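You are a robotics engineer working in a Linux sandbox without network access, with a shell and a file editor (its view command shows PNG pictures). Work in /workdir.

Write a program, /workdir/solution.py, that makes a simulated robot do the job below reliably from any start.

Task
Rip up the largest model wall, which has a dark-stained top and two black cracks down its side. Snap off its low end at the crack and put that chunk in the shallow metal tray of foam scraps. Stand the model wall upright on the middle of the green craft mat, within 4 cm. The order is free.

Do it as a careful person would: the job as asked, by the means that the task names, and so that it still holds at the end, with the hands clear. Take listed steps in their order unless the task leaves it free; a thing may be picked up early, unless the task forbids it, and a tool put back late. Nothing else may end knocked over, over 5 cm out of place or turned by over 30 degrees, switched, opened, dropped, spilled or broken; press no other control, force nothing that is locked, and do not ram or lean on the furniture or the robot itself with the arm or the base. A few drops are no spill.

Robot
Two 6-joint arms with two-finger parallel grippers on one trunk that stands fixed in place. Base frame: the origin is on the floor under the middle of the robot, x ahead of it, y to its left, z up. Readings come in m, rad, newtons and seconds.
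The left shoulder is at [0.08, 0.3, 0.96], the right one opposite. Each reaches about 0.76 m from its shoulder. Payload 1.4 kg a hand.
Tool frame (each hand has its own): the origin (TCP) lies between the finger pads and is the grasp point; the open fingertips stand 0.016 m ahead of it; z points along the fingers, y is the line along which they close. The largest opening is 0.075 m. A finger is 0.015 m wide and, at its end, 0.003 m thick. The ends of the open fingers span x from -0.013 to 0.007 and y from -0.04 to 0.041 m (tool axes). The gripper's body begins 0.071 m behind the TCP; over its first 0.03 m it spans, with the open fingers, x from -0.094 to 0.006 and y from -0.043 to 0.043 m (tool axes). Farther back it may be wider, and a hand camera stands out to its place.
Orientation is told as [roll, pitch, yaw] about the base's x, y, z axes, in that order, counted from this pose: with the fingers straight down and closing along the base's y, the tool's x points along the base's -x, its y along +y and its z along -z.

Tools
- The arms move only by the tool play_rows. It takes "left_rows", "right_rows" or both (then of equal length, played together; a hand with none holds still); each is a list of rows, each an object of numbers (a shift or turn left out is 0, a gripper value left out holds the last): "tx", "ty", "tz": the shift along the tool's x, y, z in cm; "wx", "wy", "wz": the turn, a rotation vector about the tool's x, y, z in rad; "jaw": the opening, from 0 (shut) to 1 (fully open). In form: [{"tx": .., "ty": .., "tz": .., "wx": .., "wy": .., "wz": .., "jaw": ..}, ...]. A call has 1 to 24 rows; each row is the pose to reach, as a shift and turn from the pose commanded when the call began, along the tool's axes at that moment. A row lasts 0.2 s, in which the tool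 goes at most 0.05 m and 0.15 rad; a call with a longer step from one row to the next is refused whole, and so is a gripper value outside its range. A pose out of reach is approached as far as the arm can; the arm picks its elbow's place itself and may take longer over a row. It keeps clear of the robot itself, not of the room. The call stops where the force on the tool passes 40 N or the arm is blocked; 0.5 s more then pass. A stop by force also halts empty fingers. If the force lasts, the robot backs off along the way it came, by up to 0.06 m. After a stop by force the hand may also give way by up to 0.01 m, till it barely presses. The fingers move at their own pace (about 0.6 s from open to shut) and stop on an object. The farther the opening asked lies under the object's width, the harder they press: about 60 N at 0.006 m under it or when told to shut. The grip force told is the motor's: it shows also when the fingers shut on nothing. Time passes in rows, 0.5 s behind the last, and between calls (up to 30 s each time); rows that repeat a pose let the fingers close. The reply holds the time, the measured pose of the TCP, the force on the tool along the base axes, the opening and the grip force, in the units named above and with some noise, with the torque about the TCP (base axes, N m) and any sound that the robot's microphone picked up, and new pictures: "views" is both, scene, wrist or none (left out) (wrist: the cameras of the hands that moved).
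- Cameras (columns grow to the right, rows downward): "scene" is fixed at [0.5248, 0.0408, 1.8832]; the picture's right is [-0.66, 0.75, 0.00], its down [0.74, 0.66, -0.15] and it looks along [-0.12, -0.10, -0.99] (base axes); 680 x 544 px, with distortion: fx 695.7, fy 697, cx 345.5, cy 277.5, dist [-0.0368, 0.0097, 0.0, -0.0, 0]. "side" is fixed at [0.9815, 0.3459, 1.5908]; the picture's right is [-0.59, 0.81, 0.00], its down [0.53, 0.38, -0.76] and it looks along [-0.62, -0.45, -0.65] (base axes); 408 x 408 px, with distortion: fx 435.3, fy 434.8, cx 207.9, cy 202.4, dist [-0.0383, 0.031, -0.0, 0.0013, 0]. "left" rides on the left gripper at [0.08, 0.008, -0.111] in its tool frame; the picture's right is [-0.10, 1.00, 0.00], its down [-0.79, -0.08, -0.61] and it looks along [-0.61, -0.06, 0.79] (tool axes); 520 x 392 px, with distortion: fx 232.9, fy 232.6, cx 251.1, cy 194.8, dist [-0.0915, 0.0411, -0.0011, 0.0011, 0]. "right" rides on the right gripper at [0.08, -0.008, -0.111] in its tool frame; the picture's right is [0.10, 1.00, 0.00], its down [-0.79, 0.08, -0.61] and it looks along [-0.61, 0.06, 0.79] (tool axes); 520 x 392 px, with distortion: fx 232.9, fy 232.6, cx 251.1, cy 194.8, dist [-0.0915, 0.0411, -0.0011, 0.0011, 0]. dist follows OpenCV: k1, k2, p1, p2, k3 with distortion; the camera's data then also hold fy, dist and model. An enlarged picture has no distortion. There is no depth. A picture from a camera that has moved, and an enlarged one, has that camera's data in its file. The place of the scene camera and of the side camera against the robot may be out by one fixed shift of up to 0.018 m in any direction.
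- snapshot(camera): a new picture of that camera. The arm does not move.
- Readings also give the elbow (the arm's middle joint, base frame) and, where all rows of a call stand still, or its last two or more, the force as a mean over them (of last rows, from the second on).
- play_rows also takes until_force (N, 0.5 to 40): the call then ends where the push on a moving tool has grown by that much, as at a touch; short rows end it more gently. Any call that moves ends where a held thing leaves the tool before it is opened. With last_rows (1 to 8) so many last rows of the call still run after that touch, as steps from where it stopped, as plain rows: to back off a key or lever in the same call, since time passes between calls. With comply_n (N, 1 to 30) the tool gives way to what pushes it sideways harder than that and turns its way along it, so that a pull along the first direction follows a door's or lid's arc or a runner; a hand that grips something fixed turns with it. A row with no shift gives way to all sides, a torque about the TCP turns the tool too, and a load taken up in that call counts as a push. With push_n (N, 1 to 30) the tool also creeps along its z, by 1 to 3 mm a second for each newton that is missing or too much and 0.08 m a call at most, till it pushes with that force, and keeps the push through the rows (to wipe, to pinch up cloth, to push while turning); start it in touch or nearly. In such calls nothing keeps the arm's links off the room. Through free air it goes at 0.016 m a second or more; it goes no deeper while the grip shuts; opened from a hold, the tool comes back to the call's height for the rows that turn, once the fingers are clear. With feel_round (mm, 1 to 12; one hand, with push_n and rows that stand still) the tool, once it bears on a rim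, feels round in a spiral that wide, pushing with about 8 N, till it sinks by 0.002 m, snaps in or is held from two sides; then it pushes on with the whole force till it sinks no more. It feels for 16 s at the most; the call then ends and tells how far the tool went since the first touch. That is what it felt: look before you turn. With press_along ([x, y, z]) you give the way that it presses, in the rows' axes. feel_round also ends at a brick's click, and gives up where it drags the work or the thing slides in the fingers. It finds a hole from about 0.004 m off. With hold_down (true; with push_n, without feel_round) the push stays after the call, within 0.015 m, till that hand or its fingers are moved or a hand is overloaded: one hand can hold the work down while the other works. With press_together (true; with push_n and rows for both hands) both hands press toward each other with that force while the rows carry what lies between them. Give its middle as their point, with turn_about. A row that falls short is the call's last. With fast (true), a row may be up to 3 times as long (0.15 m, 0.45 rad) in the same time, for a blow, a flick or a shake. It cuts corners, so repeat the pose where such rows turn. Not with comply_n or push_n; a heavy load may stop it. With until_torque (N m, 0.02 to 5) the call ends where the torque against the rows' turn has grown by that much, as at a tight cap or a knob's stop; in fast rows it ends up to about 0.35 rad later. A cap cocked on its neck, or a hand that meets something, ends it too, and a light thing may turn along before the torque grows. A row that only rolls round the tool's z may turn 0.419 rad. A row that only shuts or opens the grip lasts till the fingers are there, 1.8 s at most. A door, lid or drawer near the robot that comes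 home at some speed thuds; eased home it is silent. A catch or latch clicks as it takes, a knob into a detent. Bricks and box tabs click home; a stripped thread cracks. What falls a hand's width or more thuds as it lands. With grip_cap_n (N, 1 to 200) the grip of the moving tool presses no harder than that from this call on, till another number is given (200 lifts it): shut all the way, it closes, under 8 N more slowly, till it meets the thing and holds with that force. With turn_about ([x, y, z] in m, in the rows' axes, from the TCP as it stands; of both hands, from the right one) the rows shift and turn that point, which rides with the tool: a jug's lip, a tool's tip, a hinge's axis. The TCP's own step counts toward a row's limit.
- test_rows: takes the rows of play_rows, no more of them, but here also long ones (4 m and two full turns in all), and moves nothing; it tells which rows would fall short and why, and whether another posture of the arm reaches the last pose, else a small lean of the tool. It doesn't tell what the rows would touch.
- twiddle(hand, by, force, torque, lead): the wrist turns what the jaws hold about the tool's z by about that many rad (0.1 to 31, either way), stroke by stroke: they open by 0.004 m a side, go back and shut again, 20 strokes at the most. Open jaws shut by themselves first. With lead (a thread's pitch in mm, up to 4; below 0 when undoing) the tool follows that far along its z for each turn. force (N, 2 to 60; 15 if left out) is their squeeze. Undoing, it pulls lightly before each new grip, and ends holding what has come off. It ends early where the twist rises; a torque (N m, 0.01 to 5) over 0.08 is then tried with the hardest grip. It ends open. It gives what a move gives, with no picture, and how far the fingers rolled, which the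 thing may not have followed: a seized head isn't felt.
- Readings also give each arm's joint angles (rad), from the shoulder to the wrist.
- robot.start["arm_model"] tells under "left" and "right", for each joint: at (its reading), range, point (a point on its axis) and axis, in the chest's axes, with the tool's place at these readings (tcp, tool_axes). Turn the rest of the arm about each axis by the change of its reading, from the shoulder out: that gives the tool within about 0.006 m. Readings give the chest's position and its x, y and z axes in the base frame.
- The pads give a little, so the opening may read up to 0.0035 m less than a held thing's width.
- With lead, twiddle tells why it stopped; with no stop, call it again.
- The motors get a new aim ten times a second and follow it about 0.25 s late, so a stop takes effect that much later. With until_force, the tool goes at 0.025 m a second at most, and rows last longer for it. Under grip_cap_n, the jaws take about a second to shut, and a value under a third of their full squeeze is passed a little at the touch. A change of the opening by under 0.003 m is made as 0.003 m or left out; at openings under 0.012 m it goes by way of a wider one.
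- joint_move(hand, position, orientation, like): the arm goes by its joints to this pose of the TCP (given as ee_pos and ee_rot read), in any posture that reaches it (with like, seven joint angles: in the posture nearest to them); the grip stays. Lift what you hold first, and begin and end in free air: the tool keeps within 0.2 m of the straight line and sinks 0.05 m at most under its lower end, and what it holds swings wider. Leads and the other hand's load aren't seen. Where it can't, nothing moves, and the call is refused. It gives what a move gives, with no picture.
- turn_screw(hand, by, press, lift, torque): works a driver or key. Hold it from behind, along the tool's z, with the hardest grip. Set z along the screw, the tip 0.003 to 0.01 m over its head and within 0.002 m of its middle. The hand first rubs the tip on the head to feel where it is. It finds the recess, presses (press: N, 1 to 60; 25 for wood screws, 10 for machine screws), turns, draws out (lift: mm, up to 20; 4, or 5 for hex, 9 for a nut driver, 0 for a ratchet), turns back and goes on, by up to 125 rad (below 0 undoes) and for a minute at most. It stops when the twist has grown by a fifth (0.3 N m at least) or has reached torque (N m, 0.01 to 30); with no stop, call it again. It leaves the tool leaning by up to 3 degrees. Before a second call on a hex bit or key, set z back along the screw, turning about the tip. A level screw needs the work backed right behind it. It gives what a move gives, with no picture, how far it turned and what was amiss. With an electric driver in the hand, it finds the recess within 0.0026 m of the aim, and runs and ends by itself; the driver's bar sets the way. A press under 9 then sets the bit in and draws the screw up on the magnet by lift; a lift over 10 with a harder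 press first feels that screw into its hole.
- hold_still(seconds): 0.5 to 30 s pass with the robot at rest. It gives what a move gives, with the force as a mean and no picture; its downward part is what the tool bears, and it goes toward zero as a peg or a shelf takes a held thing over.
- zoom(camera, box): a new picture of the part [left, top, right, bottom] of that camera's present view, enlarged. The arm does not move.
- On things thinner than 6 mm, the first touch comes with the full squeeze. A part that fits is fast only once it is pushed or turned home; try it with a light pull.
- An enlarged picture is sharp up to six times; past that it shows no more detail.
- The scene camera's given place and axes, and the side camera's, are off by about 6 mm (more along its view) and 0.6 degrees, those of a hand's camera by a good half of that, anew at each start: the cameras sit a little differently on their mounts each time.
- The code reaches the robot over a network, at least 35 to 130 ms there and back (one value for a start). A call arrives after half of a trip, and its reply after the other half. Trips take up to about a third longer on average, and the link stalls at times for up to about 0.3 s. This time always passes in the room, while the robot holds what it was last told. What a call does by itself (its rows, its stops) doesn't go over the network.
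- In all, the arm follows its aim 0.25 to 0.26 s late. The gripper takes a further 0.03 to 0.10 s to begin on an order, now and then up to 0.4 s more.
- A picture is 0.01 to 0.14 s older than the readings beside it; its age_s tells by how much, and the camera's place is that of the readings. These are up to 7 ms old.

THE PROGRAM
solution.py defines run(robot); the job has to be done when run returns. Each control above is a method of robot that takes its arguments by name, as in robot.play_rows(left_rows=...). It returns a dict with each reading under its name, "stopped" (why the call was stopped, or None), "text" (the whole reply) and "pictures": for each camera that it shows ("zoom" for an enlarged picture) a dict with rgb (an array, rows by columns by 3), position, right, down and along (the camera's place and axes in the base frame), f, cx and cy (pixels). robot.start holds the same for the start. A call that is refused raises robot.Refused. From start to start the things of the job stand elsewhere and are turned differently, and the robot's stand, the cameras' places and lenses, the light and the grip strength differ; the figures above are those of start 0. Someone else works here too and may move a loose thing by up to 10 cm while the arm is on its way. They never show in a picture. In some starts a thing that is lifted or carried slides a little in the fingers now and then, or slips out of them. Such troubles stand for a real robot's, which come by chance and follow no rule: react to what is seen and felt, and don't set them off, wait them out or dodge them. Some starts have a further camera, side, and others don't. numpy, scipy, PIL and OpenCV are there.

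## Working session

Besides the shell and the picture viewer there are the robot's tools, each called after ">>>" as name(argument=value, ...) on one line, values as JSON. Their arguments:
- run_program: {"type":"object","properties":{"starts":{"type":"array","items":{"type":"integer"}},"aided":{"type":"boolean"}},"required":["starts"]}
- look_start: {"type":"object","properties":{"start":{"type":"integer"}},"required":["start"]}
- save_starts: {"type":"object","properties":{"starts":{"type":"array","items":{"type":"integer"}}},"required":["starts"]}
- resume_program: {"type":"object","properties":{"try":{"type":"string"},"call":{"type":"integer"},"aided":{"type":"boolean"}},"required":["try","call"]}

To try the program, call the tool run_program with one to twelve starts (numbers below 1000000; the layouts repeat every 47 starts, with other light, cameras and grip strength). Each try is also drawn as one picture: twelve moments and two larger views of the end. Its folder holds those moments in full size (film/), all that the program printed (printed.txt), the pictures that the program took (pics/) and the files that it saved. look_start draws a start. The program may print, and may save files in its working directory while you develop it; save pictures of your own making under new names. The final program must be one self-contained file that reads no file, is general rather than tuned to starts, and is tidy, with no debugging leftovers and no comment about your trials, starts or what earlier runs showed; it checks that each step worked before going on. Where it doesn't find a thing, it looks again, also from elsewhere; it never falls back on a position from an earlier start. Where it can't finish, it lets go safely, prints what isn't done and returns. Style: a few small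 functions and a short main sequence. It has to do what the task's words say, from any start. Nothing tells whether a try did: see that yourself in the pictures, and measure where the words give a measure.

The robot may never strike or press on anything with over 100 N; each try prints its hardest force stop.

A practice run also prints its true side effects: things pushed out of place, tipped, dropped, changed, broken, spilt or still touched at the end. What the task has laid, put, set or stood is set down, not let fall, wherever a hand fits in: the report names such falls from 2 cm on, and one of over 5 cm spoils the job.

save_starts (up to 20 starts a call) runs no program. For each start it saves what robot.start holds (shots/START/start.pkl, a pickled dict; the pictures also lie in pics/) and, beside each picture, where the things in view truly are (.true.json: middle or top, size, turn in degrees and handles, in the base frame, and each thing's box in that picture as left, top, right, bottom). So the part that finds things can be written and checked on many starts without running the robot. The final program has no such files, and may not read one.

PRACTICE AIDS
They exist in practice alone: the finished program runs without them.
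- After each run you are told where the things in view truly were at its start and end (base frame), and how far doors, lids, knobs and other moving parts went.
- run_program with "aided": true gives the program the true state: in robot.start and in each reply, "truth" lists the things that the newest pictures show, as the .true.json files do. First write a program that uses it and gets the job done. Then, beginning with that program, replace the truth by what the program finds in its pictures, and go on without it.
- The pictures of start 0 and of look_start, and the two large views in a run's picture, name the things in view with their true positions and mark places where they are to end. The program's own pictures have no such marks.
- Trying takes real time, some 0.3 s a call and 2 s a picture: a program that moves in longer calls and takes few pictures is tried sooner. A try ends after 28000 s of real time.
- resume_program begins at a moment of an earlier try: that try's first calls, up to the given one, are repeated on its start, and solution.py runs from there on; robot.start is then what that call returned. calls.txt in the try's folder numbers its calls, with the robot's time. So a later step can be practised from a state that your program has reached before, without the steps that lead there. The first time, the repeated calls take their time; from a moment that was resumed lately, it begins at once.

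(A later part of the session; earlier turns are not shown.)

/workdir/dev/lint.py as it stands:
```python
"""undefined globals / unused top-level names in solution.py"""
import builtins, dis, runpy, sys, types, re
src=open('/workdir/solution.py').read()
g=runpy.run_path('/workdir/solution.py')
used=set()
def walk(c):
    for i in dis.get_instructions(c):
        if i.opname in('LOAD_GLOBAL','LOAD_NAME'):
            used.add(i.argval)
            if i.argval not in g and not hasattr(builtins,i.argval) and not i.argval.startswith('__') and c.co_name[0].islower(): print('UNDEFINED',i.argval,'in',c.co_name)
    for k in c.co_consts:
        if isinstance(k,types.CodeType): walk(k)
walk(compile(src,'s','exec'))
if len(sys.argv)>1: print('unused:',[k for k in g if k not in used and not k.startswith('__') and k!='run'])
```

```bash
cd /workdir && ls dev | head -100 && cat dev/build.sh dev/mkexp.sh && cat dev/head.py && wc dev/model.txt && cat dev/body.py
```

```text
a.png
arm.py
b.png
body.py
body_v1.py
body_v2.py
body_v3.py
build.sh
c.png
d.png
e.png
exp1.py
exp10_tail.py
exp11_tail.py
exp12_tail.py
exp2.py
exp3.py
exp4.py
exp5.py
exp6.py
exp7.py
exp8.py
exp9.py
expbase.py
f.png
finger.py
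head.py
job1.py
job2.py
job3.py
job4.py
job5.py
kin.py
lint.py
mkexp.sh
mkmodel.py
model.txt
rb.py
reach.py
reach2.py
reg.pkl
sfm.pkl
sfm.py
sheet.py
sheet0.png
sheet1.png
sheet2.png
sheet3.png
sheet4.png
sheet5.png
sheet6.png
sheet7.png
show.py
sides.py
skin.pkl
skin.py
summ.py
t_k.py
t_k2.py
t_mat.py
t_off.py
t_patch.py
t_plan.py
t_planmove.py
t_rect.py
t_rim.py
t_tips.py
t_tips2.py
t_wait.py
t_wall.py
tmp.png
tour.py
truth.py
views.py
vision.py
cd /workdir; cat dev/head.py dev/model.txt dev/body.py dev/job3.py > solution.py; python3 -c "import solution"
#!/bin/sh
# job code with only the prints matching $3 + a tail
cd /workdir; (cat dev/head.py dev/model.txt dev/body.py dev/${2:-job4.py} | python3 -c "
import sys,re
for l in sys.stdin:
    if '# DEBUG' in l and 'print(' in l and not re.search(sys.argv[1],l): l=re.match(' *',l).group()+'pass\n'
    sys.stdout.write(l)" "${3:-XXX}"; cat dev/$1) > solution.py; python3 -c "import ast;ast.parse(open('solution.py').read())"
python3 dev/lint.py
"""Snap the low end off the model wall, put it in the scrap tray, stand the wall on the mat's middle."""
import contextlib
import itertools

import cv2
import numpy as np
from scipy.ndimage import gaussian_filter, map_coordinates
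from scipy.optimize import least_squares
from scipy.spatial.transform import Rotation

MAT_Z, MAT_SIZE = 0.863, (0.60, 0.45)
TRAY_FLOOR, TRAY_RIM, TRAY_SIZE = 0.864, 0.881, (0.12, 0.085)

# The wall's frame: origin under its middle, x towards the high end, z up. PROFILE (mm) runs from
# the foot of the low end over the top; STAINS and RELIEF (mm + 4) chart that strip.
PROFILE = np.array([(-71, 0), (-68, 16), (-62, 30), (-41, 44), (-22, 52), (16, 58), (46, 53), (58, 46)])
  28  100 1708 dev/model.txt
# Outline of a fingertip (tool frame, mm, y counted from the pad): from, to, way into the finger.
FINGERTIP = [((6, 0, 15.5), (-2, 0, 16), (0, 1, 0)), ((-3, -0.2, 15), (-25, 0.6, -6), (0, 1, 0)),
             ((7, 3.5, 14), (7, 6, 0), (0, -1, 0)), ((7.4, 0.8, 16.4), (7.4, 1.8, 16.4), (-0.7, 0, -0.7))]
# The joints that move, and their stiffness (N m / rad).
JOINTS, STIFFNESS = [0, 1, 3, 4, 5, 6], np.array([80, 80, 80, 10, 10, 10])
FINGERS_DOWN = np.diag([-1.0, 1.0, -1.0])
UP = np.array([0.0, 0.0, 1.0])
deg = np.radians


class Mishap(Exception):
    """A step did not go as it should."""


def check(condition, trouble):
    if not condition:
        raise Mishap(trouble)


# ---------------------------------------------------------------- geometry

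def rot(vector):
    return cv2.Rodrigues(np.array(vector, float))[0]


def rotvec(R):
    return Rotation.from_matrix(R).as_rotvec()


def frame(R, p):
    T = np.eye(4)
    T[:3, :3], T[:3, 3] = R, p
    return T


def moved(T, shift):
    return frame(T[:3, :3], T[:3, 3] + shift)


def turned(T, vector, about):
    return frame(rot(vector), about - rot(vector) @ about) @ T


def carry(T, points):
    return np.asarray(points) @ T[:3, :3].T + T[:3, 3]


def unit(v):
    return v / np.linalg.norm(v, axis=-1, keepdims=True)


def gap(A, B):
    return np.linalg.norm(A[:3, 3] - B[:3, 3])


def yaw_of(T):
    return np.arctan2(T[1, 0], T[0, 0]) % (2 * np.pi)


def apart(a, b):
    return abs((a - b + np.pi) % (2 * np.pi) - np.pi)


def standing(place, yaw):
    return frame(rot(yaw * UP), [place[0], place[1], MAT_Z])


def tool_pose(point, camera_side, tilt, lean=0.0):
    """Hand with its camera towards the heading camera_side, tilted back over that camera."""
    return frame(rot((camera_side - np.pi) * UP) @ rot([lean, 0, 0]) @ rot([0, -tilt, 0]) @ FINGERS_DOWN, point)


def over(hand, height):
    """The pose from which the hand comes down that height, slantwise in the plane of its fingers."""
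    across, along = hand[:3, 1], hand[:3, 2]
    way = unit(UP - across * across[2]) - along
    return moved(hand, height * way / way[2])


def swing_and_tip(A, B):
    """The turn from A to B, split so that the hand swings round with its camera on the robot's side."""
    swing = (yaw_of(B) - yaw_of(A)) * UP
    return swing, rotvec(rot(-swing) @ B[:3, :3] @ A[:3, :3].T)


def between(A, B, t):
    swing, tip = swing_and_tip(A, B)
    return frame(rot(swing * t) @ rot(tip * t) @ A[:3, :3], A[:3, 3] + (B - A)[:3, 3] * t)


def waypoints(A, B, step, turn):
    n = int(max(gap(A, B) / step, np.linalg.norm(swing_and_tip(A, B), axis=1).sum() / turn)) + 1
    return [between(A, B, t) for t in np.arange(1, n + 1) / n]


# ---------------------------------------------------------------- vision

def best(scored):
    return max(scored, key=lambda item: item[0])


def blur(image, sigma):
    return cv2.GaussianBlur(image, (0, 0), sigma, borderType=cv2.BORDER_REFLECT)


def pixel(pic, points):
    d = (points - pic["position"]) @ np.c_[pic["right"], pic["down"], pic["along"]]
    p = d[..., :2] / np.maximum(d[..., 2:], 1e-3)
    k1, k2 = pic.get("dist", (0, 0))[:2]
    r2 = np.minimum((p ** 2).sum(-1, keepdims=True), 2)
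    return p * (1 + k1 * r2 + k2 * r2 ** 2) * [pic["f"], pic.get("fy", pic["f"])] + [pic["cx"], pic["cy"]]


def sample(image, pic, points):
    """Image values at a grid of points in space; NaN outside the picture."""
    return cv2.remap(image, pixel(pic, points).astype(np.float32), None, cv2.INTER_LINEAR,
                     borderValue=(np.nan,) * 4)


def shades(pic, near, grain):
    """Log brightness, smoothed to a grain given in metres at the point near."""
    grey = cv2.cvtColor(pic["rgb"], cv2.COLOR_RGB2GRAY).astype(np.float32)
    return blur(np.log(grey + 12), max(0.3, pic["f"] * grain / np.linalg.norm(near - pic["position"])))


def chart(text, scale):
    return np.array([[scale.index(c) for c in line[1:-1]] for line in text.strip().splitlines()], float)


def wall_skin():
    """Points, normals and brightness of the wall's top and low end."""
    shade, relief = -chart(STAINS, " .:-=+*%#@"), chart(RELIEF, "0123456789") - 4
    rows, cols = shade.shape
    run = np.r_[0, np.cumsum(np.linalg.norm(np.diff(PROFILE, axis=0), axis=1))]
    x, z = (np.interp(np.linspace(1, run[-1], cols), run, c) for c in PROFILE.T)
    dx, dz = (gaussian_filter(np.gradient(c), 2) for c in (x, z))
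    normal = np.stack([-dz, 0 * x, dx], -1) / np.hypot(dx, dz)[:, None]
    at = np.meshgrid(*(np.linspace(0, a - 1, b) for a, b in zip(relief.shape, shade.shape)), indexing="ij")
    points = np.stack(np.broadcast_arrays(x, np.linspace(-17, 17, rows)[:, None], z), -1)
    return (points + map_coordinates(relief, at, order=1)[..., None] * normal) / 1000, normal, shade


def facing(pic, T, skin):
    """How squarely the camera sees each point of the skin."""
    points, normal, _ = skin
    return np.clip((unit(pic["position"] - carry(T, points)) * (normal @ T[:3, :3].T)).sum(-1) - 0.15, 0, 0.6)


def search(pic, poses, reach, skin, cell=0.0025, half=40):
    """Slide the skin over the picture in each of the poses; gives the shifted poses, best first."""
    points, _, shade = skin
    middle, eye, side = points.mean((0, 1)), pic["position"], 2 * half + 1
    centre = carry(poses[0], middle)
    ray = unit(centre - eye)
    across = unit(np.cross(pic["down"], ray))
    axes = np.array([across, np.cross(ray, across)])
    n = int(reach / cell) + half
    plane = centre + np.stack(np.meshgrid(*[np.arange(-n, n + 1) * cell] * 2), -1) @ axes
    image = sample(shades(pic, centre, 0.4 * cell), pic, plane)
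    seen, image = np.isfinite(image).astype(np.float32), np.nan_to_num(image)
    image = (image - blur(image, 3.5) / (blur(seen, 3.5) + 1e-6)) * seen
    found = []
    for T in poses:
        T = moved(T, centre - carry(T, middle))
        rays, weight = carry(T, points) - eye, facing(pic, T, skin)
        flat = rays / (rays @ ray)[..., None] @ axes.T * np.linalg.norm(centre - eye) / cell
        cells = (np.clip(np.round(flat).astype(int) + half, 0, side - 1) @ [1, side]).ravel()
        mask, pattern = (np.bincount(cells, v.ravel(), side ** 2).reshape(side, side).astype(np.float32)
                         for v in (weight, weight * shade))
        pattern, mask = pattern / (mask + 1e-6), np.minimum(mask, 0.5)
        pattern -= blur(pattern * mask, 3.5) / (blur(mask, 3.5) + 1e-6)
        energy = (cv2.filter2D(image ** 2, -1, mask) + 0.002 * mask.sum()) * (pattern ** 2 * mask).sum()
        score = (cv2.filter2D(image, -1, pattern * mask) / np.sqrt(energy + 1e-9))[half:-half, half:-half]
        i, j = np.unravel_index(score.argmax(), score.shape)
        way = plane[i + half, j + half] - eye
        found.append((score[i, j], moved(T, eye + way * (centre[2] - eye[2]) / way[2] - centre)))
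    return [T for _, T in sorted(found, key=lambda f: -f[0])]


def fit(pic, T, spread, skin):
    """Refine a pose that may be off by spread (three shifts, three turns); gives likeness and pose."""
    points, _, shade = skin
    centre = carry(T, points.mean((0, 1)))
    image, spread, p = shades(pic, centre, 0.0007), np.array(spread), np.zeros(6)

    def pose(p):
        return moved(turned(T, p[3:] * spread[3:], centre), p[:3] * spread[:3])

    def detail(values):
        sharp, broad = (blur(values * weight, s) / (blur(weight, s) + 1e-6) for s in (fine, 4.5))
        d = ((sharp - broad) * np.sqrt(weight)).ravel()
        return d / (np.linalg.norm(d) + 1e-9)

    def misfit(p):
        u, v = pixel(pic, carry(pose(p), points)).transpose(2, 0, 1)
        values = map_coordinates(image, [v, u], order=1, mode="nearest", output=float)
        return np.r_[detail(values) - model, 0.03 * p]

    for fine in (1.8, 0.6):
        weight = facing(pic, pose(p), skin) * np.isfinite(sample(image, pic, carry(pose(p), points)))
        model = detail(shade)
        p = least_squares(misfit, p, max_nfev=15, ftol=1e-4).x
    return (1 - 0.5 * (misfit(p)[:-6] ** 2).sum()) * min(1, weight.sum() / 100), pose(p)


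def plan_view(pic, centre, half, cell):
    """The picture as seen from straight above, on the centre's level: grid points and log colours."""
    steps = np.arange(-half, half, cell)
    grid = np.stack(np.broadcast_arrays(centre[0] + steps[None, :], centre[1] + steps[:, None], centre[2]), -1)
    grain = 0.4 * pic["f"] * cell / np.linalg.norm(pic["position"] - grid.mean((0, 1)))
    return grid, sample(blur(np.log(pic["rgb"].astype(np.float32) + 10), grain), pic, grid)


def rectangle(size, corner, cell, yaw):
    """Signed distance, in cells, from a rounded rectangle; negative inside."""
    n = int(np.hypot(*size) / 2 / cell) + 6
    xy = np.stack(np.meshgrid(*[np.arange(-n, n + 1) * cell] * 2), -1)
    q = np.abs(xy @ rot(yaw * UP)[:2, :2]) - (np.array(size) / 2 - corner)
    return (np.linalg.norm(np.maximum(q, 0), axis=-1) + np.minimum(q.max(-1), 0) - corner) / cell


def correlate(image, kernel):
    return cv2.filter2D(np.nan_to_num(image), -1, kernel, borderType=cv2.BORDER_CONSTANT)


def best_place(grid, score_at, yaws):
    """The score and pose where score_at(yaw) peaks."""
    scores = ((score_at(yaw), yaw) for yaw in yaws)
    return best((score.max(), frame(rot(yaw * UP), grid.reshape(-1, 3)[score.argmax()])) for score, yaw in scores)


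def see_mat(pic, cell=0.005):
    """The mat is the rectangle of its size that covers the most green and the least else."""
    grid, view = plan_view(pic, (0.6, -0.15, MAT_Z), 0.6, cell)
    green = view @ np.float32([-0.62, 1, -0.38])
    low, high = np.nanpercentile(green, [25, 85])
    vote = np.clip((green - (low + high) / 2) / (0.25 * (high - low)), -1, 1) * cell ** 2 / np.prod(MAT_SIZE)
    return best_place(grid, lambda yaw: correlate(vote, np.clip(0.5 - rectangle(MAT_SIZE, 0, cell, yaw), 0, 1)),
                      deg(np.arange(0, 180, 1.5)))


def see_tray(pic, near, reach, yaws, cell=0.002):
    """The tray is a rounded rectangle with a bright rim, bluer within than without."""
    grid, view = plan_view(pic, near, reach + 0.08, cell)
    ridge = np.tanh((view[..., 2] - blur(view[..., 2], 2)) / 0.12)
    slopes = np.array(np.gradient(blur(view @ np.float32([-0.8, 0, 1]), 1.5))) / 0.027
    slopes /= np.maximum(1, np.hypot(*slopes))

    def score_at(yaw):
        distance = rectangle(TRAY_SIZE, 0.011, cell, yaw)
        rim, edge = (np.maximum(0, 1 - np.abs(distance + inset)) for inset in (0.75, 0))
        outline = sum(correlate(s, n * edge) for s, n in zip(slopes, np.gradient(-distance)))
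        return (correlate(ridge, rim) / rim.sum() + outline / edge.sum()) / 2

    return best_place(grid, score_at, yaws)


def camera_shift(pics, hand, opening):
    """How far the fingertips appear from where they are read, in the tool frame."""
    t, points, inward = np.linspace(0, 1, 16)[:, None], [], []
    for side in (-1, 1):
        for a, b, n in np.array(FINGERTIP) / 1000 * [1, side, 1]:
            points.append(a + t * (b - a) + [0, side * opening / 2, 0])
            inward.append(0 * t + n)
    points, inward, shift = np.vstack(points), np.vstack(inward), np.zeros(3)
    image = np.mean([shades(pic, pic["position"] + 0.15 * pic["along"], 0.0003) for pic in pics], 0)
    for step, n, span in ((0.001, 14, 1.0), (0.00025, 6, 0.5)):
        tries = shift + np.stack(np.meshgrid(*[np.arange(-n, n + 1) * step] * 3), -1).reshape(-1, 1, 3)
        outer, inner = (sample(image, pics[-1], carry(hand, points + tries + k * inward)) for k in (-span, span))
        contrast = np.tanh(3 * np.nan_to_num(outer - inner)).mean(-1)
        shift = tries[contrast.argmax(), 0]
    return contrast.max(), shift


# ---------------------------------------------------------------- arms

def play(paths, jaw=None, **options):
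    """Play a list of poses with one arm or with both, and note whether a snap was heard."""
    steps = {arm: [np.linalg.inv(arm.aim) @ T for T in path] for arm, path in paths.items()}
    for arm in paths:
        options[arm.side + "_rows"] = [
            dict(zip(("tx", "ty", "tz", "wx", "wy", "wz"), np.r_[100 * D[:3, 3], rotvec(D[:3, :3])].tolist()),
                 **({} if jaw is None else {"jaw": jaw})) for D in steps[arm]]
    reply = arm.robot.play_rows(**options)
    if reply["stopped"] or "out of reach" in reply["text"] or "heard" in reply["text"]: print('   !!', reply['time_s'], [a.side for a in paths], [l[:160] for l in reply["text"].splitlines() if 'reach' in l or 'stopped' in l or 'heard' in l])  # DEBUG
    arm.readings.update(reply, snapped=arm.readings["snapped"] or "pop" in reply["text"].partition("heard:")[2])
    for arm in paths:
        cut_short = reply["stopped"] or "out of reach" in reply["text"]
        arm.aim = arm.pose if cut_short else arm.aim @ steps[arm][-1]
    check(not reply["stopped"], f"the arm was stopped: {reply['stopped']}")


def play_together(goals, rows):
    """Move both arms straight to their goals in so many rows, whatever they pull or press on."""
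    play({arm: [between(arm.aim, goal, t) for t in np.arange(1, rows + 1) / rows] for arm, goal in goals.items()})


class Arm:
    """One arm: its kinematics, the pose last commanded (aim) and the latest readings."""

    def __init__(self, robot, side, readings):
        self.robot, self.side, self.readings = robot, side, readings
        model = readings["arm_model"][side]
        chest = frame(np.array(readings["chest axes"]).T, readings["chest position"])
        self.rest = np.array(model["at"])[JOINTS]
        self.low, self.high = np.array(model["range"])[JOINTS].T
        self.points = carry(chest, np.array(model["point"])[JOINTS])
        self.axes = unit(np.array(model["axis"])[JOINTS] @ chest[:3, :3].T)
        self.tool = chest @ frame(Rotation.from_matrix(np.array(model["tool_axes"]).T).as_matrix(), model["tcp"])
        self.aim = self.pose
        self.finger_views, self.eye_shift = [readings["pictures"][side]], np.zeros(3)
        self.offset = np.zeros(3)  # from where the fixed camera sees a thing to where this arm finds it

    @property
    def pose(self):
        turn = Rotation.from_euler("xyz", self.readings[self.side + "_ee_rot"]).as_matrix()
        return frame(turn @ FINGERS_DOWN, self.readings[self.side + "_ee_pos"])

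    @property
    def opening(self):
        return self.readings[self.side + "_gripper_width"]

    def chain(self, q):
        """The tool's pose and its Jacobian at these joint angles."""
        T, points, axes = np.eye(4), [], []
        for axis, point, angle in zip(self.axes, self.points, q - self.rest):
            points.append(carry(T, point))
            axes.append(T[:3, :3] @ axis)
            T = T @ turned(np.eye(4), axis * angle, point)
        T = T @ self.tool
        return T, np.c_[np.cross(axes, T[:3, 3] - points), axes].T

    def slack(self, goal):
        """The least room (rad) that any joint has left at the goal; negative if out of reach."""
        q, weight = self.rest, np.diag([1, 1, 1, 0.2, 0.2, 0.2])
        for _ in range(30):
            T, J = self.chain(q)
            miss = weight @ np.r_[goal[:3, 3] - T[:3, 3], cv2.Rodrigues(goal[:3, :3] @ T[:3, :3].T)[0].ravel()]
            if np.linalg.norm(miss) < 0.001:
                return np.min(np.minimum(q - self.low, self.high - q) - [0, 0, 0.3, 0, 0, 0])
            J = weight @ J
            step = J.T @ np.linalg.solve(J @ J.T + 1e-4 * np.eye(6), miss)
            q = np.clip(q + step * min(1, 0.5 / np.abs(step).max()), self.low, self.high)
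        return -1.0

    def loaded(self, force, torque):
        """The aim at which the soft joints, held where they are now, put that force and torque on the work."""
        q = np.array(self.readings[self.side + "_joint angles"])[JOINTS]
        T, J = self.chain(q)
        return self.chain(q + J.T @ np.r_[force, torque] / STIFFNESS)[0] @ np.linalg.inv(T) @ self.aim

    def above(self, goal, height):
        """A pose over the goal, leaned towards the shoulder as far as the arm needs to reach it."""
        hand = over(goal, height)
        axis = unit(np.cross(UP, self.points[0] - hand[:3, 3]))
        leaned = [turned(hand, angle * axis, hand[:3, 3]) for angle in deg([0, 5, 10, 15, 20])]
        return next((T for T in leaned if self.slack(T) > 0.08), leaned[-1])

    def go(self, *goals, step=0.02, turn=0.12, jaw=None):
        """Move through free air."""
        path = [self.aim]
        for goal in goals:
            path += waypoints(path[-1], goal, step, turn)
        for i in range(1, len(path), 24):
            play({self: path[i:i + 24]}, jaw)
        if gap(self.aim, self.pose) > 0.024:
            print('   !! resync', self.side, (self.pose[:3, 3] - self.aim[:3, 3]).round(3), self.readings[self.side + '_force'])  # DEBUG
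            self.aim = self.pose
            check(gap(self.aim, goals[-1]) < 0.08, f"the {self.side} arm does not get where it is sent")
            play({self: waypoints(self.aim, goals[-1], step, turn)}, jaw)
            check(gap(self.aim, self.pose) < 0.024, f"the {self.side} arm does not get where it is sent")

    def settle(self, goal, within):
        """Go to the goal and make up for the joints' friction until the hand is read there."""
        self.go(goal, step=0.012)
        for _ in range(6):
            aim = frame(goal[:3, :3] @ self.pose[:3, :3].T @ self.aim[:3, :3],
                        self.aim[:3, 3] + goal[:3, 3] - self.pose[:3, 3])
            if gap(self.pose, goal) < within or gap(aim, goal) > 0.02:
                return
            self.go(aim, step=0.012)

    def grip(self, jaw):
        play({self: [self.aim]}, jaw)

    def touch_down(self):
        """Sink in short steps until the hand no longer follows, because it or its load rests on something."""
        heights = [self.pose[2, 3]]
        while len(heights) < 14 and (len(heights) < 3 or heights[-3] - heights[-1] > 0.004
                                     or self.aim[2, 3] > heights[-1] - 0.004):
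            play({self: [moved(self.aim, -0.005 * UP)]})
            heights.append(self.pose[2, 3])
        print('   sink', (np.diff(heights) * 1e3).round().astype(int), 'lag %.0f' % (1e3 * (heights[-1] - self.aim[2, 3])), self.readings[self.side + '_force'][2])  # DEBUG

    def park(self):
        goal = tool_pose([0.30, 0.36 if self.side == "left" else -0.36, 1.03], np.pi, deg(25))
        if gap(self.aim, goal) > 0.03:
            rise = max(0, 0.99 - self.pose[2, 3])
            self.go(over(self.aim, min(rise, CLEAR)), self.above(self.aim, rise))
            self.go(goal, step=0.04, jaw=1)

    def look(self):
        """A picture from the hand's camera, placed so that it agrees with the fingertips."""
        self.readings.update(self.robot.snapshot(camera=self.side))
        pic = self.readings["pictures"][self.side]
        if len(self.finger_views) < 4 and self.opening > 0.073:
            self.finger_views.append(pic)
            if len(self.finger_views) > 2:
                clarity, shift = camera_shift(self.finger_views, self.pose, self.opening)
                print(f'   cal {self.side} {clarity:.2f}', shift * 1e3)  # DEBUG
                self.eye_shift = shift if clarity > 0.6 else self.eye_shift
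        return dict(pic, position=pic["position"] - self.pose[:3, :3] @ self.eye_shift)
```

```bash
cd /workdir && cat dev/job5.py && cat dev/exp12_tail.py && cat dev/rb.py
```

```text
# ---------------------------------------------------------------- the job

HOVER, CLEAR, LIFT = 0.08, 0.045, 0.035
SPOT, SPOT_YAW = np.array([-0.145, 0.10, 0]), deg(272)
MIDDLE = np.array([0.003, 0.004, 0])
FLAT = (0.01, 0.01, 0.0005, 0.01, 0.01, 0.15)
FREE = (0.015, 0.015, 0.015, 0.05, 0.05, 0.1)
# Tin, cord, dryer, bottles, small wall and cup: x and y from the mat's middle, radius, height.
CLUTTER = np.array([(0.016, 0.219, 0.03, 0.077), (-0.03, -0.09, 0.06, 0.03), (-0.072, -0.165, 0.025, 0.05),
                    (-0.03, -0.27, 0.08, 0.075), (-0.16, 0.535, 0.05, 0.1), (-0.04, 0.53, 0.05, 0.06),
                    (0.09, 0.41, 0.04, 0.08)])
# The hand's camera and the lowest corners of its body: place in the tool frame, radius.
HAND_PARTS = np.array([(0.08, 0, -0.111, 0.022), (0.006, 0.043, -0.071, 0.005), (0.006, -0.043, -0.071, 0.005)])
CARRY = (0.005, 0, 0.043)
HOLD = tool_pose([-0.015, 0, 0.031], 0, deg(45))
PINCH = tool_pose([-0.0775, 0, 0.021], np.pi, deg(45))


def show(tag, T):  # DEBUG
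    print(tag, (T[:3, 3] * 1e3).round().astype(int), np.degrees(Rotation.from_matrix(T[:3, :3]).as_euler('xyz')).round().astype(int))  # DEBUG


class Job:
    """The arms and what is known about the bench."""

    def __init__(self, robot):
        self.robot, self.skin, self.readings = robot, wall_skin(), dict(robot.start, snapped=False)
        self.arms = self.right, self.left = Arm(robot, "right", self.readings), Arm(robot, "left", self.readings)
        self.mat = None
        self.snapped = self.has_chunk = False


def views(job):
    """Pictures of the bench from one place after another, with the arms out of the way."""
    free = [job.right] if job.has_chunk else job.arms
    for arm in free:
        arm.park()
    for camera in ("scene", "side"):
        if camera in job.robot.start["pictures"]:
            yield job.robot.snapshot(camera=camera)["pictures"][camera]
    for arm, y in zip(free, (-0.12, 0.12)):
        arm.go(tool_pose([0.38, y, 1.03], np.pi, deg(25)), step=0.04)
        pic = arm.look()
        arm.park()
        yield pic


def find(job, name, see, enough):
    for pic in views(job):
        score, pose = see(pic)
        show(f'{name} {score:.2f}', pose)  # DEBUG
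        if score > enough:
            return pose
    raise Mishap(f"the {name} is not in sight")


def find_wall(job):
    def see(pic):
        poses = search(pic, [standing(job.mat + [-0.05, 0.08, 0], a) for a in deg(np.arange(0, 360, 6))], 0.3, job.skin)
        return best(fit(pic, T, FLAT, job.skin) for T in poses[:5])

    return find(job, "wall", see, 0.7)


def find_tray(job):
    near = np.r_[job.mat[:2] + [-0.05, 0.39], TRAY_RIM]
    return find(job, "tray", lambda pic: see_tray(pic, near, 0.2, deg(np.arange(0, 180, 4))), 0.68)


def eye_wall(job, arm, wall, reach=0):
    """The wall's pose as this arm's camera sees it."""
    pic, guesses = arm.look(), [wall]
    if reach:
        guesses = [search(pic, [moved(wall, dz * UP) @ frame(rot(a * UP), 0) for a in (0, -0.1, 0.1)], reach, job.skin)[0]
                   for dz in (0, -0.018, 0.018)]
    score, wall = best(fit(pic, guess, FREE, job.skin) for guess in guesses)
    show(f'  {arm.side} eye {score:.2f}', wall)  # DEBUG
    check(score > 0.6, "the wall is not where it was")
    return wall


def eye_tray(arm, tray):
    """The tray's pose as this arm's camera sees it."""
    pic, yaws = arm.look(), yaw_of(tray) + deg(np.arange(-9, 10, 3))
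    score, tray = best(see_tray(pic, tray[:3, 3] + dz * UP, 0.04, yaws) for dz in np.arange(-0.021, 0.022, 0.003))
    show(f'  tray eye {score:.2f}', tray)  # DEBUG
    check(score > 0.48, "the tray is not where it was")
    return tray


def holds(arm):
    return 0.03 < arm.opening < 0.041


def approach(job, arm, wall, grasp):
    """Hover over the wall that the fixed camera saw; gives its pose as this arm sees it."""
    arm.go(*(arm.above(moved(wall @ grasp, arm.offset), height) for height in (HOVER + 0.03, HOVER)), step=0.04)
    return eye_wall(job, arm, moved(wall, arm.offset), 0.05)


def grip_wall(job, arm, wall, hand_at):
    """Come down to hand_at(wall), with one more look on the way, and shut the fingers; gives the wall's pose."""
    arm.go(over(hand_at(wall), CLEAR))
    wall = eye_wall(job, arm, wall)
    arm.settle(hand_at(wall), 0.004)
    arm.grip(0)
    print('  grip', arm.opening, ((arm.pose[:3, 3] - hand_at(wall)[:3, 3]) * 1e3).round(1))  # DEBUG
    check(holds(arm), "the fingers missed the wall")
    return wall


def take_wall(job, arm, wall, grasp):
    """Grip the wall, and learn from it how this arm's places differ from the fixed camera's."""
    seen = approach(job, arm, wall, grasp)
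    if gap(seen, moved(wall, arm.offset)) > 0.02:
        check(gap(find_wall(job), wall) < 0.005, "the wall has been moved")
        arm.offset = seen[:3, 3] - wall[:3, 3]
        seen = approach(job, arm, wall, grasp)
    seen = grip_wall(job, arm, seen, lambda T: frame(rot(yaw_of(T) * UP) @ grasp[:3, :3], carry(T, grasp[:3, 3])))
    arm.offset = seen[:3, 3] - wall[:3, 3]


def reachable(arm, wall, grasp):
    """The hand's pose for a grasp on the wall at the spot, leaned towards the robot as far as the arm needs."""
    hands = [wall @ moved(turned(grasp, [a, 0, 0], grasp[:3, 3]), 0.02 * a * UP) for a in deg([0, 3, 6, 9, 12])]
    return next((T for T in hands if min(arm.slack(T), arm.slack(over(T, CLEAR))) > 0.2), hands[-1])


def can(job, arm, hand):
    """Whether the arm reaches this pose with its hand clear of the tall things round the mat."""
    parts = carry(hand, HAND_PARTS[:, :3]) - job.mat
    beside = np.linalg.norm(parts[:, None, :2] - CLUTTER[:, :2], axis=-1) - CLUTTER[:, 2]
    room = np.maximum(beside, parts[:, 2:] - CLUTTER[:, 3]) - HAND_PARTS[:, 3:]
    hand = moved(hand, arm.offset)
    return room.min() > 0.01 and arm.slack(hand) > 0.15 and arm.slack(moved(hand, CLEAR * UP)) > 0.05


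def plan_move(job, wall, goal):
    """The arm, its grasp on the wall and the hand's last pose that leave the wall most nearly at the goal."""
    options = []
    for arm, side, tilt in itertools.product(job.arms, (0, np.pi), deg([15, 30, 45, 55])):
        # The wall squares itself to fingers that close on it a little askew or leaning.
        askew = sorted(itertools.product(deg([0, 12, -12]), deg([0, 10, -10, 20, -20, 30, -30])), key=np.linalg.norm)
        takes = ((np.hypot(*off), tool_pose(CARRY, side + off[0], tilt, off[1])) for off in askew)
        puts = ((abs(miss), standing(goal[:3, 3], yaw_of(goal) + miss) @ tool_pose(CARRY, side, tilt))
                for miss in sorted(deg(np.arange(-180, 180, 10)), key=abs))
        take = next((option for option in takes if can(job, arm, wall @ option[1])), None)
        put = take and next((option for option in puts if can(job, arm, option[1])), None)
        if put:
            cost = 2 * (put[0] > 0) + put[0] + 4 * take[0] + 0.1 * abs(tilt - deg(35)) + (arm is job.left)
            options.append((-cost, arm, take[1], put[1], np.degrees([side, tilt, take[0], put[0]]).round().astype(int)))
    check(options, "the wall is out of reach")
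    print('plan', best(options)[1].side, best(options)[4])  # DEBUG
    return best(options)[1:4]


def carry_path(start, end):
    """Up, across and down; the hand turns on the half of the way that is nearer to the robot."""
    far = start if start[0, 3] > end[0, 3] else end
    halfway = frame(far[:3, :3], (start[:3, 3] + end[:3, 3]) / 2)
    return [moved(T, LIFT * UP) for T in (start, halfway, end)]


def stand_wall(job, goal, leeway):
    """Pick and place the wall until it is seen standing at the goal; gives its pose."""
    for _ in range(5):
        wall = find_wall(job)
        if gap(wall, goal) < 0.016 and apart(yaw_of(wall), yaw_of(goal)) < leeway:
            return wall
        arm, grasp, put = plan_move(job, wall, goal)
        take_wall(job, arm, wall, grasp)
        put = moved(put, arm.offset)
        arm.go(*carry_path(arm.pose, put), moved(put, 0.015 * UP), step=0.015, turn=0.1)
        check(holds(arm), "the wall slipped out of the fingers")
        arm.touch_down()
        arm.grip(0.9)
    raise Mishap("the wall does not come to stand in its place")


def pinch_low_end(job, arm, wall, pinch, heights):
    """Come down on the low end in short steps, looking after each, and shut the fingers on it."""
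    for height in heights:
        arm.settle(over(reachable(arm, wall, pinch), height), 0.0015 if height < 0.02 else 0.004)
        wall = eye_wall(job, arm, wall)
        show('      rel', np.linalg.inv(wall) @ arm.pose @ frame(PINCH[:3, :3].T, 0))  # DEBUG
        if height == 0.03:
            arm.grip(0.8)
        if (np.abs((arm.pose - reachable(arm, wall, pinch))[:3, 3] @ wall[:3, :3]) < (0.0015, 0.003, 0.003)).all():
            break
    arm.grip(0)
    return wall


def snap(job, wall):
    """Hold the wall down, lift the pinched end until it snaps and work it free; tells whether it came away."""
    left, right = job.left, job.right
    pinch, hold, span = left.aim, right.aim, gap(left.pose, right.pose)
    outward, nose_down = -wall[:3, 0], -wall[:3, 1]
    loads = [{left: left.loaded(f * (UP + 0.35 * outward), 0.026 * f * nose_down),
              right: right.loaded(-f * (1.2 * UP + 0.35 * outward), 0.02 * f * nose_down)} for f in range(6, 34, 3)]
    for k, load in enumerate(loads):
        if job.readings["snapped"] or not holds(left):
            break
        play_together(load, 3)
        print('  lift', 6 + 3 * k, np.round(job.readings['left_force']).astype(int), np.round(job.readings['right_force']).astype(int), round(1e3 * (gap(left.pose, right.pose) - span)), rel(job))  # DEBUG
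    for pull, twist in ((0.015, 12), (0.03, -8), (0.045, 20), (0.06, -12)):
        if not (job.readings["snapped"] and holds(left)):
            break
        swung = turned(pinch, deg(twist) * UP, carry(wall, [-0.059, 0, 0.02]))
        play_together({left: moved(swung, pull * outward + 0.012 * UP), right: moved(hold, -pull * outward)}, 8)
        print('  pull', pull, job.readings['left_force'], round(1e3 * (gap(left.pose, right.pose) - span)), left.opening, rel(job))  # DEBUG
        if gap(left.pose, right.pose) > span + 0.015:
            return holds(left)
    play_together({left: pinch, right: hold}, 8)
    return False


def rel(job):  # DEBUG
    if 'truth' in job.robot.start:  # DEBUG
        t = {t['name']: t for t in job.robot.snapshot(camera='left')['truth']}  # DEBUG
        a, b = t.get('model wall'), t.get('cracked wall end')  # DEBUG
        return (int(b['yaw'] - a['yaw']), a['tilt'], b['tilt']) if a and b else None  # DEBUG


def snap_off_end(job):
    """snap the low end off the wall"""
    job.mat = find(job, "mat", see_mat, 0.25)[:3, 3]
    for arm in job.arms:
        arm.look()
    wall = stand_wall(job, standing(job.mat + SPOT, SPOT_YAW), deg(12))
    left, right = job.left, job.right
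    seen = pinch_low_end(job, left, approach(job, left, wall, PINCH), PINCH, (0.055, 0.03, 0.015, 0, 0, 0, 0))
    print('  pinched', left.opening, rel(job))  # DEBUG
    check(holds(left), "the fingers missed the low end")
    grip_wall(job, right, approach(job, right, wall, HOLD), lambda T: reachable(right, T, HOLD))
    print('  held', rel(job))  # DEBUG
    depth = 0
    for _ in range(3):
        if holds(left) and snap(job, seen):
            break
        depth += -0.0025 if holds(left) else 0.0025
        left.grip(0.8)
        seen = pinch_low_end(job, left, seen, moved(PINCH, [depth, 0, 0]), (0, 0, 0, 0))
    else:
        raise Mishap("the low end does not come off")
    left.offset = seen[:3, 3] - wall[:3, 3]
    job.snapped = job.has_chunk = True
    job.skin = tuple(part[..., 18:, :] if part.shape[-1] == 3 else part[:, 18:] for part in job.skin)
    job.right.grip(0.9)


def put_chunk_in_tray(job):
    """put the chunk in the tray"""
    arm = job.left
    check(job.snapped and holds(arm), "there is no chunk in the hand")
    height = MAT_Z + arm.offset[2] + 0.026 + LIFT
    waiting = tool_pose(np.r_[job.mat[:2] + arm.offset[:2] + [-0.15, 0.24], height], np.pi, deg(45))
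    arm.go(moved(arm.aim, (height - arm.aim[2, 3]) * UP), waiting, step=0.015, turn=0.1)
    tray = find_tray(job)
    ways = sorted(itertools.product(deg(np.arange(170, 271, 10)), deg([25, 35, 45])),
                  key=lambda way: abs(np.sin(way[0] - yaw_of(tray))) + way[1])
    goals = (tool_pose(np.r_[tray[:2, 3], TRAY_FLOOR + 0.026] + rot(side * UP) @ [0.012, 0, 0], side, tilt) for side, tilt in ways)
    goal = next((goal for goal in goals if can(job, arm, goal)), None)
    check(goal is not None, "the tray is out of reach")
    show('tray goal', goal)  # DEBUG
    arm.go(moved(goal, arm.offset + LIFT * UP), step=0.015, turn=0.1)
    goal = moved(goal, eye_tray(arm, moved(tray, arm.offset))[:3, 3] - tray[:3, 3])
    arm.go(moved(goal, 0.025 * UP))
    arm.settle(moved(goal, 0.012 * UP), 0.003)
    check(holds(arm), "the chunk slipped out of the fingers")
    arm.touch_down()
    arm.grip(0.62)
    job.has_chunk = False


def stand_on_middle(job):
    """stand the wall on the middle of the mat"""
    stand_wall(job, standing(job.mat + MIDDLE, np.pi), np.pi)


def let_go(job, keep_chunk):
    job.has_chunk = job.has_chunk and keep_chunk and holds(job.left)
    arms = [job.right] if job.has_chunk else [job.left, job.right]
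    for arm in arms:
        with contextlib.suppress(Mishap, job.robot.Refused):
            if 0.005 < arm.opening < 0.055:
                arm.touch_down()
        with contextlib.suppress(Mishap, job.robot.Refused):
            arm.grip(0.8 if arm.opening < 0.06 else 1)
    for arm in arms:
        with contextlib.suppress(Mishap, job.robot.Refused):
            arm.park()


def run(robot):
    job = Job(robot)
    for step in (snap_off_end, put_chunk_in_tray, stand_on_middle):
        for tries_left in (3, 2, 1, 0):
            try:
                step(job)
                break
            except (Mishap, robot.Refused) as trouble:
                print(f"Trouble: {trouble}")
                let_go(job, keep_chunk=tries_left > 0)
        else:
            print(f"Not done: {step.__doc__}")


def run(robot):
    job = Job(robot)
    for _ in range(2):
        try:
            snap_off_end(job); print('SNAPPED'); return
        except Mishap as e:
            print(e)
            if job.readings['snapped']: return
            let_go(job, False)
import numpy as np, cv2
from scipy.spatial.transform import Rotation
deg=np.radians; inv=np.linalg.inv; UP=np.array([0,0,1.])
def rot(v): return cv2.Rodrigues(np.array(v,float))[0]
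def frame(R,p):
    T=np.eye(4); T[:3,:3],T[:3,3]=R,p; return T
DOWN=np.diag([-1.,1,-1])
def pose(r,s): return frame(Rotation.from_euler('xyz',r[s+'_ee_rot']).as_matrix()@DOWN,r[s+'_ee_pos'])
class H:
    def __init__(s,robot,side): s.robot,s.side,s.r=robot,side,robot.start; s.aim=pose(s.r,side); s.pop=False
    def mv(s,v=(0,0,0),w=(0,0,0),c=None,step=3,**kw):
        """base frame, mm and degrees"""
        c=s.aim[:3,3] if c is None else np.array(c); R=rot(deg(np.array(w,float)))
        G=frame(R,c-R@c+np.array(v)/1e3)@s.aim
        D=inv(s.aim)@G; w=Rotation.from_matrix(D[:3,:3]).as_rotvec(); t=D[:3,3]
        n=min(24,int(max(np.linalg.norm(w)/(step*.012),np.linalg.norm(t)*1e3/step))+1)
        s.r=s.robot.play_rows(**{s.side+'_rows':[dict(zip(("tx","ty","tz","wx","wy","wz"),(np.r_[100*t,w]*k/n).tolist())) for k in range(1,n+1)]},**kw); s.aim=G
        s.pop='pop' in s.r['text']
        if s.r['stopped']: s.aim=pose(s.r,s.side); print(s.r['stopped'][:60])
    def grip(s,j): s.r=s.robot.play_rows(**{s.side+'_rows':[{'jaw':j}]}); return s.r[s.side+'_gripper_width']
    def tr(s,tag):
        for cam in (s.side,'scene'):
            t={t['name']:t for t in s.robot.snapshot(camera=cam)['truth']}; a,b=t.get('model wall'),t.get('cracked wall end')
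            if a and b: break
        else: print(tag,'unseen'); return False
        d=np.linalg.norm(np.array(b['centre'])-a['centre'])*1e3
        snd=[l for l in s.r['text'].splitlines() if 'ound' in l or 'heard' in l]
        print(tag,'%.0f'%d,int(b['yaw']-a['yaw']),a['tilt'],b['tilt'],b['foot_top_z'][0],np.round(s.r[s.side+'_force']).astype(int).tolist(),np.round(s.r[s.side+'_moment'],1).tolist(),*snd)
        return s.pop
```

```bash
cd /workdir && ls | head -30 && ls -d */054* */*/054* 2>/dev/null; d=$(ls -d */054_start7* | head -1); cat $d/printed.txt | cut -c1-220 | head -70; grep -n "" $d/calls.txt | sed -n 1,100p | cut -c1-130
```

```text
dev
pics
runs
shots
solution.py
start0
runs/054_start0
runs/054_start1
runs/054_start7
   sink [-4 -6 -4 -5  0 -1] lag 8 6.7
  pinched 0.0364 (0, 0, 0)
  held (0, 0, 0)
  lift 6 [-5  0 -5] [1 2 8] 3 (0, 0, 0)
  lift 9 [ 5 -3 -8] [ 4  4 11] 4 (0, 0, 0)
  lift 12 [  0  -3 -10] [ 2  4 14] 4 (0, 0, 0)
  lift 15 [-10  -2 -14] [ 5  6 18] 4 (0, 0, 0)
  lift 18 [ -2  -4 -16] [-3  5 19] 5 (0, 0, 0)
  lift 21 [ -3  -5 -18] [-3  6 21] 4 (0, 0, 0)
  lift 24 [ -1  -5 -22] [ 3  9 26] 6 (0, 0, 0)
   !! 81.5 ['left', 'right'] ['stopped in row 3 (right hand): the arm was blocked; the commanded pose is now the measured one']
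the arm was stopped: stopped in row 3 (right hand): the arm was blocked; the commanded pose is now the measured one
   sink [-1  0] lag 9 3.4
   sink [-1  0] lag 9 8.4
   !! resync right [-0.006 -0.001 -0.027] [0.9, 0.7, -1.7]
  pinched 0.0364 (-1, 0, 0)
the fingers missed the wall
   sink [0 0] lag 14 4.3
   sink [ 0 -1] lag 29 7.2
1:1 2.0 s play_rows
2:2 3.3 s play_rows
3:3 5.1 s play_rows
4:4 6.4 s play_rows
5:5 6.5 s snapshot
6:6 7.4 s snapshot
7:7 7.4 s snapshot
8:8 7.5 s snapshot
9:9 12.9 s play_rows
10:10 12.9 s snapshot
11:11 15.0 s play_rows
12:12 17.4 s play_rows
13:13 17.4 s snapshot
14:14 20.6 s play_rows
15:15 20.7 s snapshot
16:16 22.6 s play_rows
17:17 22.7 s snapshot
18:18 24.5 s play_rows
19:19 25.2 s play_rows
20:20 26.9 s play_rows
21:21 32.0 s play_rows
22:22 32.8 s play_rows
23:23 33.6 s play_rows
24:24 34.3 s play_rows
25:25 35.1 s play_rows
26:26 35.8 s play_rows
27:27 36.6 s play_rows
28:28 37.5 s play_rows
29:29 39.1 s play_rows
30:30 43.1 s play_rows
31:31 43.1 s snapshot
32:32 47.9 s play_rows
33:33 47.9 s snapshot
34:34 50.4 s play_rows
35:35 51.2 s play_rows
36:36 51.9 s play_rows
37:37 52.0 s snapshot
38:38 54.2 s play_rows
39:39 55.1 s play_rows
40:40 55.1 s snapshot
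41:41 56.1 s play_rows
42:42 57.2 s play_rows
43:43 58.0 s play_rows
44:44 58.0 s snapshot
45:45 58.9 s play_rows
46:46 59.6 s play_rows
47:47 59.7 s snapshot
48:48 61.2 s play_rows
49:49 61.3 s snapshot
50:50 65.9 s play_rows
51:51 65.9 s snapshot
52:52 67.3 s play_rows
53:53 67.5 s snapshot
54:54 68.9 s play_rows
55:55 69.7 s play_rows
56:56 71.0 s play_rows
57:57 71.1 s snapshot
58:58 72.3 s play_rows
59:59 72.3 s snapshot
60:60 73.5 s play_rows
61:61 73.5 s snapshot
62:62 74.7 s play_rows
63:63 74.8 s snapshot
64:64 76.0 s play_rows
65:65 76.0 s snapshot
66:66 77.2 s play_rows
67:67 77.2 s snapshot
68:68 78.5 s play_rows
69:69 78.5 s snapshot
70:70 79.7 s play_rows
71:71 79.8 s snapshot
72:72 81.5 s play_rows
73:73 82.2 s play_rows
74:74 83.0 s play_rows
75:75 83.9 s play_rows
76:76 84.7 s play_rows
77:77 85.4 s play_rows
78:78 86.6 s play_rows
79:79 88.5 s play_rows
80:80 92.6 s play_rows
81:81 94.5 s play_rows
82:82 95.7 s play_rows
83:83 99.9 s play_rows
84:84 99.9 s snapshot
85:85 100.7 s snapshot
86:86 100.7 s snapshot
87:87 100.8 s snapshot
88:88 106.0 s play_rows
89:89 106.1 s snapshot
90:90 107.7 s play_rows
91:91 107.7 s snapshot
92:92 108.9 s play_rows
93:93 109.7 s play_rows
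94:94 109.8 s snapshot
95:95 110.6 s play_rows
96:96 111.6 s play_rows
97:97 112.3 s play_rows
98:98 112.4 s snapshot
99:99 113.2 s play_rows
100:100 114.1 s play_rows
```

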